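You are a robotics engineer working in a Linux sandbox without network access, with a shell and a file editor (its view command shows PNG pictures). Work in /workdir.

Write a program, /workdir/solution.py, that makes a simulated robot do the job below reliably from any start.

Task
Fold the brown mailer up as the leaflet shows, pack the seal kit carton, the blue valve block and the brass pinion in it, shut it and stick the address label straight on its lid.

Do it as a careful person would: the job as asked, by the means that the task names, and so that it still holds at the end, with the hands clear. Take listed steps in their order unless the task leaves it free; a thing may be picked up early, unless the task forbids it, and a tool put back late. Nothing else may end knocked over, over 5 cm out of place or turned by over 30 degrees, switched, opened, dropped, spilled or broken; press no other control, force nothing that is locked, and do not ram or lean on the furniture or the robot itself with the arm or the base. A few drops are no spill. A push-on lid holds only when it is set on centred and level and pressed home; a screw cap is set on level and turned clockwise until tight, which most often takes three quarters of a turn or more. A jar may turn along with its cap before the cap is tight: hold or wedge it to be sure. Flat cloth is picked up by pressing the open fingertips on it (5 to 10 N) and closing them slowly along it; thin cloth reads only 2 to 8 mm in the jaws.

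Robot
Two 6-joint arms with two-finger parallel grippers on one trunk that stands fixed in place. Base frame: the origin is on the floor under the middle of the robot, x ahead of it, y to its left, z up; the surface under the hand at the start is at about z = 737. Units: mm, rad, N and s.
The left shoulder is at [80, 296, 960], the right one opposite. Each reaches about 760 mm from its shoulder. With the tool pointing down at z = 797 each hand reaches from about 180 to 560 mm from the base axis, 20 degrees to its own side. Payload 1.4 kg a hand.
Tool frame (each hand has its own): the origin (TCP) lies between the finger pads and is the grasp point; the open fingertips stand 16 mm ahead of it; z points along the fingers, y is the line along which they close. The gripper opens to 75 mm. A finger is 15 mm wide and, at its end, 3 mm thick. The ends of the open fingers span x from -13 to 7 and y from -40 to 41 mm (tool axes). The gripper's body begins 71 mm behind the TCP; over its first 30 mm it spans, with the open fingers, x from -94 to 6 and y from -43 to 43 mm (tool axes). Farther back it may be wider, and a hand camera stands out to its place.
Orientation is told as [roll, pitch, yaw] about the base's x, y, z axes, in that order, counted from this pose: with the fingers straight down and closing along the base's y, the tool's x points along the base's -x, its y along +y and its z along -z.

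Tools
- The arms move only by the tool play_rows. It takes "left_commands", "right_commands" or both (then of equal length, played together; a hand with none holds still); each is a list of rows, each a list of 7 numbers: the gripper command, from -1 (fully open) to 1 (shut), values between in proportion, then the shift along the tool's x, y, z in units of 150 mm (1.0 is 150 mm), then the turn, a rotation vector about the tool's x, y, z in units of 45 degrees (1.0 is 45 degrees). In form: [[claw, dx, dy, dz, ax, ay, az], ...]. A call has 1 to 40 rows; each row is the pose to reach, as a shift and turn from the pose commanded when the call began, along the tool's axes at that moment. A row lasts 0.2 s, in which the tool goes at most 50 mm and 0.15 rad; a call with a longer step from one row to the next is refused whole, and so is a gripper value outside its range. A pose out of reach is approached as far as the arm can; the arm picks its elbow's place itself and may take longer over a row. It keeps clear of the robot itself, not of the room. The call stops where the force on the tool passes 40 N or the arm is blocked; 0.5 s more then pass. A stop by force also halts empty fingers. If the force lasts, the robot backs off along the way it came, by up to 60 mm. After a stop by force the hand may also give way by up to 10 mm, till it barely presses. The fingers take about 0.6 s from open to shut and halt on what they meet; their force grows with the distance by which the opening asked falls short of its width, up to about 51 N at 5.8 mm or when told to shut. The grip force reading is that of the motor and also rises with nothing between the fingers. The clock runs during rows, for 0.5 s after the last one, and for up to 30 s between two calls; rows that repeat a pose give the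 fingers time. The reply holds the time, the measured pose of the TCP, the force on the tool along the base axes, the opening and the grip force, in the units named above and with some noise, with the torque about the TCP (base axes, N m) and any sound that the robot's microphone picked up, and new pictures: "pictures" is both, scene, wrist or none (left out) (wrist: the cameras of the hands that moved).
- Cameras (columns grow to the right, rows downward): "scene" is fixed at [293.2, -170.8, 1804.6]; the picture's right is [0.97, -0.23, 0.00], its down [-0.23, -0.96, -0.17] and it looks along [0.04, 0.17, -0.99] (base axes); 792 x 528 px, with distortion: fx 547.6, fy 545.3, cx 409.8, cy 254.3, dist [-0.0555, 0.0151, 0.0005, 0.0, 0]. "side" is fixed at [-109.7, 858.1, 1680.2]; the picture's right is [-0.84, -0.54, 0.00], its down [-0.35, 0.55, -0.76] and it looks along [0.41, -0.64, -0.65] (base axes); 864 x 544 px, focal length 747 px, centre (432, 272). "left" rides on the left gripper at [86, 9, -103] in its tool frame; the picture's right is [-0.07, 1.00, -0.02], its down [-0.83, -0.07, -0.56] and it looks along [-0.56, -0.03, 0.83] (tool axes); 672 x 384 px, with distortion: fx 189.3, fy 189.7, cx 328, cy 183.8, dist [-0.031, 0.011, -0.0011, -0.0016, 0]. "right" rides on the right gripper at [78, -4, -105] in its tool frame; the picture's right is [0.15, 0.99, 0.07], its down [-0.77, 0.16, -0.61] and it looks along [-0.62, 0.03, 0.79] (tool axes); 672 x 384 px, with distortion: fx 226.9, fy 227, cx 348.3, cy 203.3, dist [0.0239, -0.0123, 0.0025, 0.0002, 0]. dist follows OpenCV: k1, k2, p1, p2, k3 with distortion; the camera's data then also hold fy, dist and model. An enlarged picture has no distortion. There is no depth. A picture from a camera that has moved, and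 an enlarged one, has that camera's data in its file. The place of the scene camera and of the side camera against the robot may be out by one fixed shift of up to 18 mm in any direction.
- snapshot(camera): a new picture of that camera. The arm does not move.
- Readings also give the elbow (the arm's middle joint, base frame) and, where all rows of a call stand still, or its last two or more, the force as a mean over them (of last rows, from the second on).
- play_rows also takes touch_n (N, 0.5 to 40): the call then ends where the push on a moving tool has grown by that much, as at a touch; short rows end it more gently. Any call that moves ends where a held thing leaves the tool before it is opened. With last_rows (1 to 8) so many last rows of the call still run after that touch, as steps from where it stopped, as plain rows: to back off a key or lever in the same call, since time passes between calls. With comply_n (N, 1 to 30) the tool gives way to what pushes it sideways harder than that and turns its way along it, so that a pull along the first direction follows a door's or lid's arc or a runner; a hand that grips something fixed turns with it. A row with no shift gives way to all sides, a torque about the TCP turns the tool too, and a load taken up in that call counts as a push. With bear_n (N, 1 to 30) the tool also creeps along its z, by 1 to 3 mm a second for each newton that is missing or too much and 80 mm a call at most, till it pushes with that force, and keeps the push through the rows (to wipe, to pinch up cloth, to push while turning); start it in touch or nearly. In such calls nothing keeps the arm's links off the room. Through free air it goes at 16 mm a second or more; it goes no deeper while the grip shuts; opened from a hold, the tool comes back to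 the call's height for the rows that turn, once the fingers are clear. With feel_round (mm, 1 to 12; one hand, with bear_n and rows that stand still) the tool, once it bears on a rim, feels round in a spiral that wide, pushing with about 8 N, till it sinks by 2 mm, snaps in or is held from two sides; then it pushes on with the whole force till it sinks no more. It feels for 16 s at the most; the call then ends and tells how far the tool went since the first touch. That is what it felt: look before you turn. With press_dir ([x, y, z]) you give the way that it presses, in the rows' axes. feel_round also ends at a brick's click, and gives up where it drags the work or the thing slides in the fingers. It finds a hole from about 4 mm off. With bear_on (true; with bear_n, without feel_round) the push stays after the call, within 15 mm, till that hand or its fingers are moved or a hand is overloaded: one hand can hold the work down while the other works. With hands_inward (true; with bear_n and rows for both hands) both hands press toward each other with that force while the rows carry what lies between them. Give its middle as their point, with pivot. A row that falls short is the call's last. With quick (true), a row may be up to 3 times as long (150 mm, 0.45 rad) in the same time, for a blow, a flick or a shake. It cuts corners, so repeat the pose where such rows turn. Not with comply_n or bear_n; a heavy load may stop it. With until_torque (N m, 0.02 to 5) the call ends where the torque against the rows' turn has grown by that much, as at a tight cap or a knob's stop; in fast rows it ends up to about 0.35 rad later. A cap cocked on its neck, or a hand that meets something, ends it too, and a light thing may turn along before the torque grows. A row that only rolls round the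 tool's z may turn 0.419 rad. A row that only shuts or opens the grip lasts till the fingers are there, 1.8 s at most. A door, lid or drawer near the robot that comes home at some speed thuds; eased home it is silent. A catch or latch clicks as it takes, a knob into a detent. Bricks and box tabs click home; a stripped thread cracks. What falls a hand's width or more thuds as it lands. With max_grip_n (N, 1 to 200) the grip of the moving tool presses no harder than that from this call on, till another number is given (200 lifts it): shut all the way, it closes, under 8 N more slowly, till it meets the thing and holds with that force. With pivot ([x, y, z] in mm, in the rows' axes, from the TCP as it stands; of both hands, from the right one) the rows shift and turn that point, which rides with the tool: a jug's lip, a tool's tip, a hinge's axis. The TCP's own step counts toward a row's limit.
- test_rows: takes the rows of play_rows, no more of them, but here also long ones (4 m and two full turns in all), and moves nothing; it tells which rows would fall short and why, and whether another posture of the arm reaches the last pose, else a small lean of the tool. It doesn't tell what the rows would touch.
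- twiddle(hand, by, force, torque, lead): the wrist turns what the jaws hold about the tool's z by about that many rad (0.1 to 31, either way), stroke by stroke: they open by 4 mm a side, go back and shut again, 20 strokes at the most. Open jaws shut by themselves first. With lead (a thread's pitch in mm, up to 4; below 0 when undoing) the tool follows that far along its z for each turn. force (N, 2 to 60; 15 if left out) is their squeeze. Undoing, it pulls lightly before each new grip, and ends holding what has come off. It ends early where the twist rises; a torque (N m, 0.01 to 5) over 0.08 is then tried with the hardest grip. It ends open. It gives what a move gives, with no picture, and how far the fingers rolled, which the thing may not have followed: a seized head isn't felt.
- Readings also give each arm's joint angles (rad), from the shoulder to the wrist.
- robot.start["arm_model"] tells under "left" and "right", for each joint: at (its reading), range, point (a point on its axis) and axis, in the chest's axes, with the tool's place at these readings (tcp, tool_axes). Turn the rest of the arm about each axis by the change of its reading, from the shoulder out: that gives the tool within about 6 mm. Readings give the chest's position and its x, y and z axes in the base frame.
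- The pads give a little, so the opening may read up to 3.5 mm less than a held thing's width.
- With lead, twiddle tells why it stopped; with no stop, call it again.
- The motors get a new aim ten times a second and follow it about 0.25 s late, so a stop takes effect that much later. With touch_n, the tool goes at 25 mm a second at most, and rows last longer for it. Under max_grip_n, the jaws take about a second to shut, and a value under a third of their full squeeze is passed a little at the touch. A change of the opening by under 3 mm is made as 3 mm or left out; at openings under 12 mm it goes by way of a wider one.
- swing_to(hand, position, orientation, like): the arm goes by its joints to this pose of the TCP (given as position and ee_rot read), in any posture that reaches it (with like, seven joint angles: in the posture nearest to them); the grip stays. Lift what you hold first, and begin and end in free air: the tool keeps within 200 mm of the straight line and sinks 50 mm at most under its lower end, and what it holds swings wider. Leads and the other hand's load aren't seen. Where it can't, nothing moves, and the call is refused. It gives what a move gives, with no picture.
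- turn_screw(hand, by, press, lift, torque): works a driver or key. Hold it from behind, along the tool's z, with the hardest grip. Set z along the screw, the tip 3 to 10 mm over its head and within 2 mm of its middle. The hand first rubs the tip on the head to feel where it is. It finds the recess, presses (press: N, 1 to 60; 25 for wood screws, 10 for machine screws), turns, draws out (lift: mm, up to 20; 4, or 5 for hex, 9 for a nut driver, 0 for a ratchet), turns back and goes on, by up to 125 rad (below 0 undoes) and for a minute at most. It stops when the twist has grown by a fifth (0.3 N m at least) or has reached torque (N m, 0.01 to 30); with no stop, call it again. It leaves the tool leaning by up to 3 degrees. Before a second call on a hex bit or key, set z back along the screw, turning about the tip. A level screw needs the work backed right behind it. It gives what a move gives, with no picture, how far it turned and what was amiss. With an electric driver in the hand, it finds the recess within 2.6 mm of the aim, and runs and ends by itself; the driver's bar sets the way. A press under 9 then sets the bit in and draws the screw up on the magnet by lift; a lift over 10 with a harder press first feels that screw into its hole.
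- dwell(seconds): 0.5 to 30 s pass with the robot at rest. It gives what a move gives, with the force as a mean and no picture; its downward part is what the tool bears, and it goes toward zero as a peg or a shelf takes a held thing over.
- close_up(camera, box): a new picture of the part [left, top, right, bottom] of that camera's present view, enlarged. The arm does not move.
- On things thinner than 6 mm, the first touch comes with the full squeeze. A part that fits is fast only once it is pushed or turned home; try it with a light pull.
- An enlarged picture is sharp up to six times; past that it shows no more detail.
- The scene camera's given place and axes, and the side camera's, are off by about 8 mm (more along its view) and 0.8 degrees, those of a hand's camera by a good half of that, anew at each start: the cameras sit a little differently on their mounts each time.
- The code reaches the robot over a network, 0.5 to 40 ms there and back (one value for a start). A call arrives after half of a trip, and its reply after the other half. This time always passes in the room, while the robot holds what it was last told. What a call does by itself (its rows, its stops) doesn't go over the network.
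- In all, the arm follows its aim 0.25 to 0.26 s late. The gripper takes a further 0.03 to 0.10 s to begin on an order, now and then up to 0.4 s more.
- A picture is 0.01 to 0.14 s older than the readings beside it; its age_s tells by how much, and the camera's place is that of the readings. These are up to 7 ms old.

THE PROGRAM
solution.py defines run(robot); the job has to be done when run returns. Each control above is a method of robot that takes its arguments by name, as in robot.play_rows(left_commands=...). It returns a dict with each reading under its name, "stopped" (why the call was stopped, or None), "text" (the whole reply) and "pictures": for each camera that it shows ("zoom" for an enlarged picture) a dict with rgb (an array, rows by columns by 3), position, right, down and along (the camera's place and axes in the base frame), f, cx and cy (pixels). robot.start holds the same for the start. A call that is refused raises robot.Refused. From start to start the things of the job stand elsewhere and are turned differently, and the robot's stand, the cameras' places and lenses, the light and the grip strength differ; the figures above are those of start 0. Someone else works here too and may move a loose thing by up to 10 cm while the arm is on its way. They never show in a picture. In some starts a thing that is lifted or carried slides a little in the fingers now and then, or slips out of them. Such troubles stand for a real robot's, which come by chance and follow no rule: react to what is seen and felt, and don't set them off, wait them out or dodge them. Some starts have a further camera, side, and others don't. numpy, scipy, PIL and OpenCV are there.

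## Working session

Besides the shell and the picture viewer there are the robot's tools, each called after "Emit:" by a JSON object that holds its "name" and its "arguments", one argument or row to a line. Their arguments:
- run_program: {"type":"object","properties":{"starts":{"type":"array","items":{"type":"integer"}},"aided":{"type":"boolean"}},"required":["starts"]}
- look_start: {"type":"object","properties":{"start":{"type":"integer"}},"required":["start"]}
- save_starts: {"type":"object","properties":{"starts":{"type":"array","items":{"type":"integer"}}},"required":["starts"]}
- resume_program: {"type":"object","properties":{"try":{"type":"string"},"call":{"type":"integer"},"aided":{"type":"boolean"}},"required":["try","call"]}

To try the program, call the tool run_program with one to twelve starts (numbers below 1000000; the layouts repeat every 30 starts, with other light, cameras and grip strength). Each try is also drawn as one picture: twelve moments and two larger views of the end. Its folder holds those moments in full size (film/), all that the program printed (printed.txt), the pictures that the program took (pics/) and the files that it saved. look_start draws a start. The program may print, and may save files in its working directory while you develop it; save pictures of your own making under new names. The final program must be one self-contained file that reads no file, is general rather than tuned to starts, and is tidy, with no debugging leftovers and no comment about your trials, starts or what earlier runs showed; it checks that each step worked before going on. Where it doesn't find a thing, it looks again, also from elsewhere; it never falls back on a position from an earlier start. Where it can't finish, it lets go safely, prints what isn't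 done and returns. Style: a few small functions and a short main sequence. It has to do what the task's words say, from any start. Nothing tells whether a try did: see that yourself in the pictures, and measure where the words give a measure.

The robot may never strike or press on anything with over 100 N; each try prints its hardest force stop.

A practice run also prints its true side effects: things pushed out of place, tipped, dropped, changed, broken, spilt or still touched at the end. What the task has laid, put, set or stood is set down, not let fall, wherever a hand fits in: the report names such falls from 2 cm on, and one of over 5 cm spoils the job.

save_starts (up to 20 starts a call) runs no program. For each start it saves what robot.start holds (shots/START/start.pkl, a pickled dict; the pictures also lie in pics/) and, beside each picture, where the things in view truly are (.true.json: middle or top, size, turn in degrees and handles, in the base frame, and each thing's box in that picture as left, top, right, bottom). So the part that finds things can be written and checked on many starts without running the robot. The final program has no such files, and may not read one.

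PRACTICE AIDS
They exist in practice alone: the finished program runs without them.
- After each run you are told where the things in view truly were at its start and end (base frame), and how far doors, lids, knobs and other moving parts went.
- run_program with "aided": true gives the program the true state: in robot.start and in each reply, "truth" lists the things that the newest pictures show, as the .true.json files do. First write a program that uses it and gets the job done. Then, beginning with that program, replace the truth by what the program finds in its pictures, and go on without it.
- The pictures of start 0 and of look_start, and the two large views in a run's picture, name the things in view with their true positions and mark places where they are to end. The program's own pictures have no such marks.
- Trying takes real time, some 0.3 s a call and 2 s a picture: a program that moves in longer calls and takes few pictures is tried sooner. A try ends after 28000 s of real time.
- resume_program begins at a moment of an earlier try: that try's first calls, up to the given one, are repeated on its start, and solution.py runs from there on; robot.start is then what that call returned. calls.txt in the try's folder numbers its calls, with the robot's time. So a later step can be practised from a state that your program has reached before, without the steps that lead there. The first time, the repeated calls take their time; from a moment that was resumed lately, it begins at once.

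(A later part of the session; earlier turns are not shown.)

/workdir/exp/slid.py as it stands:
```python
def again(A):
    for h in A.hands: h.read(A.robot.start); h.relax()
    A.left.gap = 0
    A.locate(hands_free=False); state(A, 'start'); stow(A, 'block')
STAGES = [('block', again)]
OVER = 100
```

```bash
cd /workdir && cat src/pack.py && cat mkfinal
```

```text
# ---------------------------------------------------------------- the parts

# Width between the jaws, grip force, and the y and heading of the part's place in the box.
PARTS = {"carton": (46, 8, -44, 0), "block": (32, 25, 49, 0), "pinion": (35, 25, 6, -80)}
LEAN, HANDY, OVER = 30, vec(420, 400, 0), 132


def crowded(bench, name, tips):
    """Whether another part lies where a fingertip would come down beside this one."""
    return any(cv2.pointPolygonTest(cv2.convexHull(np.float32(corners[:, :2])), tip[:2], True) > -4
               for corners in neighbours(bench, name) for tip in tips)


def best_grip(bench, name, leans, blocks, onward=()):
    """The hand's axes for taking a part and going on along some waypoints, and the room that they leave it."""
    place, heading = bench.parts[name]
    turns = range(0, 360, 30 if name == "pinion" else 180)
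    grips = [spin((heading + turn) * Z) @ leaning(lean, 0) for lean in leans for turn in turns]
    grips = [R for R in grips if not crowded(bench, name, place + np.outer((-1, 1), R[:, 1]) * (PARTS[name][0] / 2 + 16))]
    if not grips:
        return None, 0
    return bench.easiest(bench.left, grips, lambda R: [to(bench.above(bench.left, place + 70 * Z), R, 75), to(place + 70 * Z), to(place), *onward], 25, bench.blocks + blocks)


def way_in(box, name):
    """Low waypoints from a part's place to the box's left side."""
    return [to(box(30, 330, 30)), to(box(0, 250, 30), box.R @ spin(PARTS[name][3] * Z) @ leaning(LEAN, 0))]


def packing_grip(bench, name, box):
    return best_grip(bench, name, [LEAN], upright(box), way_in(box, name))


def upright(box):
    """The blocks that the tray and its raised lid take."""
    return [(box(0, 0, 0), box.pose[3], (70, 110, 76)), (box(106, 0, 0), box.pose[3], (40, 160, 275))]


def holds(bench, name):
    return bench.holds(bench.left, PARTS[name][0] - 9, PARTS[name][0] + 9)


def pick(bench, name, R):
    """Looks at a part from close by and, if it still lies as it did, takes it. Tells whether the hand has it.
    Where the close look leaves a doubt, it is taken only once it has been sought anew and found in the same place."""
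    hand, (place, heading), (width, force, *_) = bench.left, bench.parts[name], PARTS[name]
    bench.travel(hand, place + 70 * Z, R)
    bench.go(hand, to(place + 42 * Z, gap=75))
    view = bench.view(hand)
    score, now, turn = spot(view, PATTERNS[name], place, 40, 40)
    spotted(bench, name, score, now, turn, -1); keep(bench, view)  #DEV
    turn = 0 if name == "pinion" else (turn - heading + 90) % 180 - 90
    if score < 0.05 + (np.linalg.norm(now - place) + abs(turn)) / 100:
        last, bench.doubted, now, turn = bench.doubted, place, place, 0
        if np.linalg.norm(place - last) > 6:
            return False
    place = (place + now) / 2
    bench.go(hand, to(place + 30 * Z, spin(turn * Z) @ R, width + 28), to(place + Z, speed=60))
    bench.go(hand, to(gap=0, wait=1), max_grip_n=force)
    state(bench, 'grip')  #DEV
    if holds(bench, name):
        bench.go(hand, to(place + 30 * Z, speed=80))
    if not holds(bench, name):
        release(bench)
    return hand.gap == 0


def release(bench):
    hand = bench.left
    state(bench, 'down')  #DEV
    bench.go(hand, to(gap=min(hand.width + 9, 75), wait=1), to(hand.p + 25 * Z, speed=60))
    bench.go(hand, to(hand.p + 85 * Z), max_grip_n=200)


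def distance_to(points, places):
    return cKDTree(np.vstack(points)[:, :2]).query(places[..., :2])[0]


def clearance(bench, places):
    """How far places are from wherever the mailer will come; it may pass more closely than it may lie."""
    lying, passing, pose = [], [], bench.box.pose
    for need in bench.plan.values():
        *between, last = (Mailer(*p)(need.outline) for p in need.route(bench, pose))
        lying, passing, pose = lying + [last], passing + between, need.place
    return np.minimum(distance_to(lying, places), distance_to(passing, places) + 30)


def clear_way(bench, name):
    """Where a fingertip can come down behind a part, and a shift from there: square to a side of the part,
    toward where it is handy, well within the table and off the other things."""
    place, heading = bench.parts[name]
    others = [bench.box(next(iter(bench.plan.values())).outline)] + [corners.mean(0) for corners in neighbours(bench, name)]

    def behind(way):
        return place + unit(way) * (((corners_of(bench, name) - place) @ unit(way)).min() - 11)

    def merit(way):
        points = place + np.outer((0.3, 0.55, 0.8, 1), way)
        free = distance_to(others, points).clip(0, 85) + 6 * bench.inland(points).clip(None, 70)
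        return free @ (1, 1, 1, 3) / 6 - (place + way - HANDY) ** 2 @ LEVEL / 1500 - 60 * crowded(bench, name, [behind(way)])

    angles = range(0, 360, 10) if name == "pinion" else heading + np.add.outer((0, 90, 180, 270), (-8, 0, 8)).ravel()
    way = max((far * toward(X, Y, angle) for angle in angles for far in (60, 85, 110, 140)), key=merit)
    return behind(way), way


def draw_in(bench, name, blocks):
    """Hooks a fingertip behind a part that is too far off to be grasped, or too near the robot's chest or another part, and draws it away."""
    hand, place, (behind, way) = bench.left, bench.parts[name][0], clear_way(bench, name)
    out = unit((place - shoulder(1)) * LEVEL) if outside([place], *CHEST) > 110 else -X
    choices = [attitude(toward(-Z, out, lean), np.cross(Z, out)) for lean in range(5, 66, 5)]
    for share in 1, 0.8, 0.5:
        hook = place + share * (behind - place) + 8 * Z + 4 * out
        R, spare = bench.easiest(hand, choices, lambda R: [to(hook + 35 * Z, R, 0), to(hook), to(hook + way)], 15, bench.blocks + blocks)
        if spare > 3:
            break
    log('draw', name, place[:2].round(), round(bench.parts[name][1]), 'hook', (hook - place)[:2].round(), 'way', way[:2].round(), 'room', round(spare), 'lean', round(np.degrees(np.arccos(-R[2, 2]))), 'inland', bench.inland(np.array([place, place + way])).round())  #DEV
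    bench.expect(spare > -8, f"the {name} lies out of reach")
    bench.travel(hand, hook + 75 * Z - 70 * R[:, 2] * LEVEL, R)
    bench.go(hand, to(hook + 35 * Z, gap=0), *landing(hook, 3.5))
    state(bench, 'press'); shot(bench, 'far', bench.box.local(place), 150)  #DEV
    bench.go(hand, to(hook + way, force=-3.5 * Z, speed=60))
    state(bench, 'drawn')  #DEV
    bench.withdraw(hand)


def free_place(bench, name, blocks):
    """Where the part in the hand can be put out of the way and within easy reach, and the hand's axes there."""
    hand, places = bench.left, ground(vec(380, 420, bench.box.pose[2]), 440, 640, 10).reshape(-1, 3)
    others = [corners.mean(0) for corners in neighbours(bench, name)] + [shoulder(1)]
    turns = np.array([spin(turn * Z) for turn in np.degrees(np.arctan2(*(places - shoulder(1)).T[1::-1]))])
    R, packing = turns @ spin(np.degrees(np.arctan2(*hand.R[:2, 1])) * Z) @ hand.R, turns @ leaning(LEAN, 0)
    free = np.min([clearance(bench, places), bench.inland(places) + 15, distance_to(others, places) - 5,
                   *(8 * room(bench.blocks + blocks, 1, places + up * Z, axes, 75) for up in (0, 110) for axes in (R, packing))], axis=0)
    best = (free.clip(None, 85) - np.linalg.norm((places - HANDY) * LEVEL, axis=1) / 8).argmax()
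    log('aside', name, places[best], free[best].round())  #DEV
    return places[best], R[best]


def set_aside(bench, name, blocks):
    """Moves a part to a free place within easy reach."""
    R, spare = best_grip(bench, name, (LEAN, 15, 0, 40, -12), blocks)
    if spare < 4:
        draw_in(bench, name, blocks)
    elif pick(bench, name, R):
        place, R = free_place(bench, name, blocks)
        bench.go(bench.left, to(place + 30 * Z, R), to(place, speed=60))
        release(bench)


def clear_parts(bench):
    """Sees to it that the parts lie out of the mailer's way, and can be picked up once it stands."""
    tries = 5 * list(PARTS)
    while True:
        free = clearance(bench, np.array([place for place, _ in bench.parts.values()]))
        amiss = [name for name, spare in zip(bench.parts, free) if name in tries
                 and (spare < 68 or packing_grip(bench, name, Mailer(*bench.plan["pack the " + name].place))[1] < 4)]
        if not amiss:
            break
        name = min(amiss, key=lambda name: np.linalg.norm(bench.parts[name][0] - shoulder(1)))
        tries.remove(name)
        set_aside(bench, name, [])
        bench.parts[name] = seek(bench, name)


def fetch(bench, name):
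    """Picks a part up and brings it beside the box."""
    bench.park(bench.right)
    for _ in range(8):
        R, spare = packing_grip(bench, name, bench.box)
        if spare < 1:
            bench.park()
            set_aside(bench, name, upright(bench.box))
        elif pick(bench, name, R):
            bench.go(bench.left, *way_in(bench.box, name))
            if holds(bench, name):
                return
            release(bench)
        bench.parts[name] = seek(bench, name)
    raise Failed(f"the {name} could not be picked up")


def stow(bench, name):
    """Lifts a part over the wall, with room for it to hang down should it have slid, and sets it on the box's floor."""
    hand, (_, _, y, heading), pose, filled = bench.left, PARTS[name], bench.box.pose.copy(), bench.filled()
    bench.work(hand, to((0, 180, OVER), spin(heading * Z) @ leaning(LEAN, 0)), to((0, y, OVER)), to((0, y, 35), speed=100))
    state(bench, 'over')  #DEV
    short = bench.settle(hand) @ bench.box.R * LEVEL
    bench.work(hand, to(short + (0, y, 2), speed=50))
    held = holds(bench, name)
    release(bench)
    leave(bench, hand, to((0, 170, 125)))
    bench.locate()
    felt, seen = held and apart(pose, bench.box.pose) < 15, bench.filled() > filled + 300
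    if not isinstance(bench, Rehearsal): log('stowed', felt, seen, filled, bench.filled())  #DEV
    bench.expect(felt or seen, f"the {name} has not got into the box")
    bench.parts.pop(name, None)
#!/usr/bin/env python3
import re,os
os.chdir('/workdir')
s='"""Folds the mailer, packs the three parts in it, shuts it and sticks the address label on its lid."""\n'
s+=''.join(open(f'src/{n}.py').read() for n in 'kin motion model vision bench find fold pack shut label main'.split())
s=''.join(l.replace('#FINAL ','') for l in s.splitlines(True) if not l.rstrip().endswith('#DEV'))
open('solution.py','w').write(s); open('final.py','w').write(s); compile(s,'solution.py','exec')
assert not re.search(r'(?<![.\w])(log|state|shot|keep|save|spotted|located)\(',s)
print(len(s.splitlines()),'lines; longest',max(map(len,s.splitlines()))); os.system('date')
```

```bash
cd /workdir && sed -i '/^OVER = 100/d' exp/slid.py && ./mk exp/slid.py from=129_start356:block 2>&1 | cut -c1-200 | tail -3; grep -n "OVER" solution.py | cut -c1-160
```

```text
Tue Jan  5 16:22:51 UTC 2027
resume 129_start356 call 457
1316:LEAN, HANDY, OVER = 30, vec(420, 400, 0), 132
1497:    bench.work(hand, to((0, 180, OVER), spin(heading * Z) @ leaning(LEAN, 0)), to((0, y, OVER)), to((0, y, 35), speed=100))
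```

Emit:
{"name": "resume_program", "arguments": {
  "try": "runs/128_start356",
  "call": 412,
  "aided": true
}}

```text
start 356: the program ran to its end; ended at 734 s after 11 calls; force stops 0; side effects: none; picture: runs/133_start356/film.png
truly, at the start (base frame, mm): brown mailer middle [433.0, -78.0, 737.0], turned -120.0 degrees; seal kit carton middle [518.0, 272.0, 743.0], turned -140.0 degrees; brown mailer inside top [436.0, -80.0, 738.0], turned -120.0 degrees; blue valve block middle [701.0, 46.0, 743.0], turned -153.0 degrees; brass pinion middle [405.0, 202.0, 744.0], turned -98.0 degrees; address label middle [463.0, -495.0, 810.0], turned -114.0 degrees; brown mailer right outer wall middle [361.0, -204.0, 737.0], turned to -0.0 degrees (shut 90.0, open 0.0); brown mailer right wall top middle [341.0, -238.0, 737.0], turned to 0.0 degrees (shut 90.0, open 0.0); brown mailer right inner wall middle [321.0, -272.0, 737.0], turned to 0.0 degrees (shut 90.0, open 0.0); brown mailer right front ear middle [277.0, -144.0, 737.0], turned to -0.0 degrees (shut 90.0, open 0.0); brown mailer right back ear middle [454.0, -246.0, 737.0], turned to 0.0 degrees (shut 90.0, open 0.0); brown mailer left front ear middle [412.0, 90.0, 737.0], turned to -0.0 degrees (shut 90.0, open 0.0); brown mailer front wall middle [344.0, -27.0, 737.0], turned to 0.0 degrees (shut 90.0, open 0.0); brown mailer back wall middle [522.0, -129.0, 737.0], turned to -0.0 degrees (shut 90.0, open 0.0); brown mailer right lid wing middle [549.0, -288.0, 737.0], turned to 0.0 degrees (shut 90.0, open 0.0); brown mailer left outer wall middle [505.0, 48.0, 737.0], turned to 0.0 degrees (shut 90.0, open 0.0)
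truly, at the end (base frame, mm): brown mailer middle [420.0, 4.0, 737.0], turned -90.0 degrees; seal kit carton middle [422.0, -41.0, 746.0], turned -179.0 degrees; brown mailer inside top [424.0, 4.0, 738.0], turned -90.0 degrees; blue valve block middle [434.0, 47.0, 746.0], turned 179.0 degrees; brass pinion middle [418.0, 407.0, 744.0], turned -84.0 degrees; address label middle [463.0, -495.0, 810.0], turned -114.0 degrees; brown mailer left lid wing middle [486.0, 129.0, 876.0], turned to 0.5 degrees (shut 90.0, open 0.0); brown mailer left wall top middle [419.0, 109.0, 810.0], turned to 81.0 degrees (shut 90.0, open 0.0); brown mailer left front ear middle [383.0, 109.0, 772.0], turned to 89.6 degrees (shut 90.0, open 0.0); brown mailer left outer wall middle [419.0, 113.0, 774.0], turned to 89.7 degrees (shut 90.0, open 0.0); brown mailer left inner wall middle [419.0, 106.0, 775.0], turned to 98.3 degrees (shut 90.0, open 0.0); brown mailer lid middle [487.0, 5.0, 875.0], turned to 0.4 degrees (shut 90.0, open 0.0); brown mailer tuck flap middle [486.0, 5.0, 973.0], turned to 0.0 degrees (shut 90.0, open 0.0); brown mailer front wall middle [353.0, 4.0, 773.0], turned to 89.3 degrees (shut 90.0, open 0.0); brown mailer back wall middle [487.0, 5.0, 774.0], turned to 89.8 degrees (shut 90.0, open 0.0); brown mailer right wall top middle [421.0, -101.0, 810.0], turned to 82.4 degrees (shut 90.0, open 0.0)
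truly, parts that move: brown mailer right outer wall turns from 90 (shut) to 0 (open) degrees: -0 at the start, -0 to 89.7 on the way, 89.7 at the end; brown mailer right wall top turns from 90 (shut) to 0 (open) degrees: 0 at the start, 0 to 82.4 on the way, 82.4 at the end; brown mailer right inner wall turns from 90 (shut) to 0 (open) degrees: 0 at the start, 0 to 97 on the way, 97 at the end; brown mailer right front ear turns from 90 (shut) to 0 (open) degrees: -0 at the start, -0 to 89.6 on the way, 89.6 at the end; brown mailer right back ear turns from 90 (shut) to 0 (open) degrees: 0 at the start, 0 to 0 on the way, 0 at the end; brown mailer left front ear turns from 90 (shut) to 0 (open) degrees: -0 at the start, -0 to 89.6 on the way, 89.6 at the end; brown mailer front wall turns from 90 (shut) to 0 (open) degrees: 0 at the start, 0 to 89.3 on the way, 89.3 at the end; brown mailer back wall turns from 90 (shut) to 0 (open) degrees: -0 at the start, -0 to 89.8 on the way, 89.8 at the end
```

```bash
cd /workdir && cat runs/133_start356/log.txt | cut -c1-250; ./mkfinal && grep -n -i -E "DEV|truth|open\(|pickle|base64|print\(" solution.py | cut -c1-160; grep -n "suppress" solution.py | cut -c1-120; python3 -m pyflakes solution.py 2>&1 | head; cp solution.py old/solution_134_final.py; rm -rf old/src_134; cp -r src old/src_134
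```

```text
== block call 457
  loc k1 1.00 [419.  -0.   0.] err [-0.   0.5  0.4] F=90 B=90 L=0
[start] 722 l=(-4,252,27 e 0,0,0 w33 F0.0,0.0,0.0 N5) r=(-419,-541,225 e 0,0,0 w30 F0.0,0.0,0.0 N3) box=420,4,737,0,0 BW=90 FW=89 LBE=90 LFE=90 LIW=98 LOW=90 LWT=81 RBE=90 RFE=90 RIW=97 ROW=90 RWT=87
[over] 726 l=(-2,48,38 e 2,1,-3 w33 F0.7,-0.0,-1.9 N4) block=1,48,34,179,20 RWT=82
[down] 728 l=(11,42,21 e -9,8,-19 w33 F2.6,-0.8,-7.8 N6) block=15,41,18,180,12
  loc k2 0.99 [419.  -0.  -0.] err [0.1 0.4 0.4] F=89 B=90 L=0
stowed True True 3489 5772
[block done] 734 l=(-36,229,164 e -4,1,-4 w42 F-0.2,-0.1,-1.1 N4) block=14,42,10,179,0
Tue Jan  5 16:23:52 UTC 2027
1719 lines; longest 174
1717:        print(f"Stopped: {trouble}. Not done: {', '.join(job)}.")
3:from contextlib import suppress
748:            with suppress(Failed):
750:        with suppress(Failed):
752:        with suppress(Failed):
853:                with suppress(Failed):
1222:            with suppress(Failed):
1690:        with suppress(Failed):  # the loaded arm may hide the mailer
1701:        with suppress(Failed):
1718:        with suppress(Failed):
python3.13: No module named pyflakes
```

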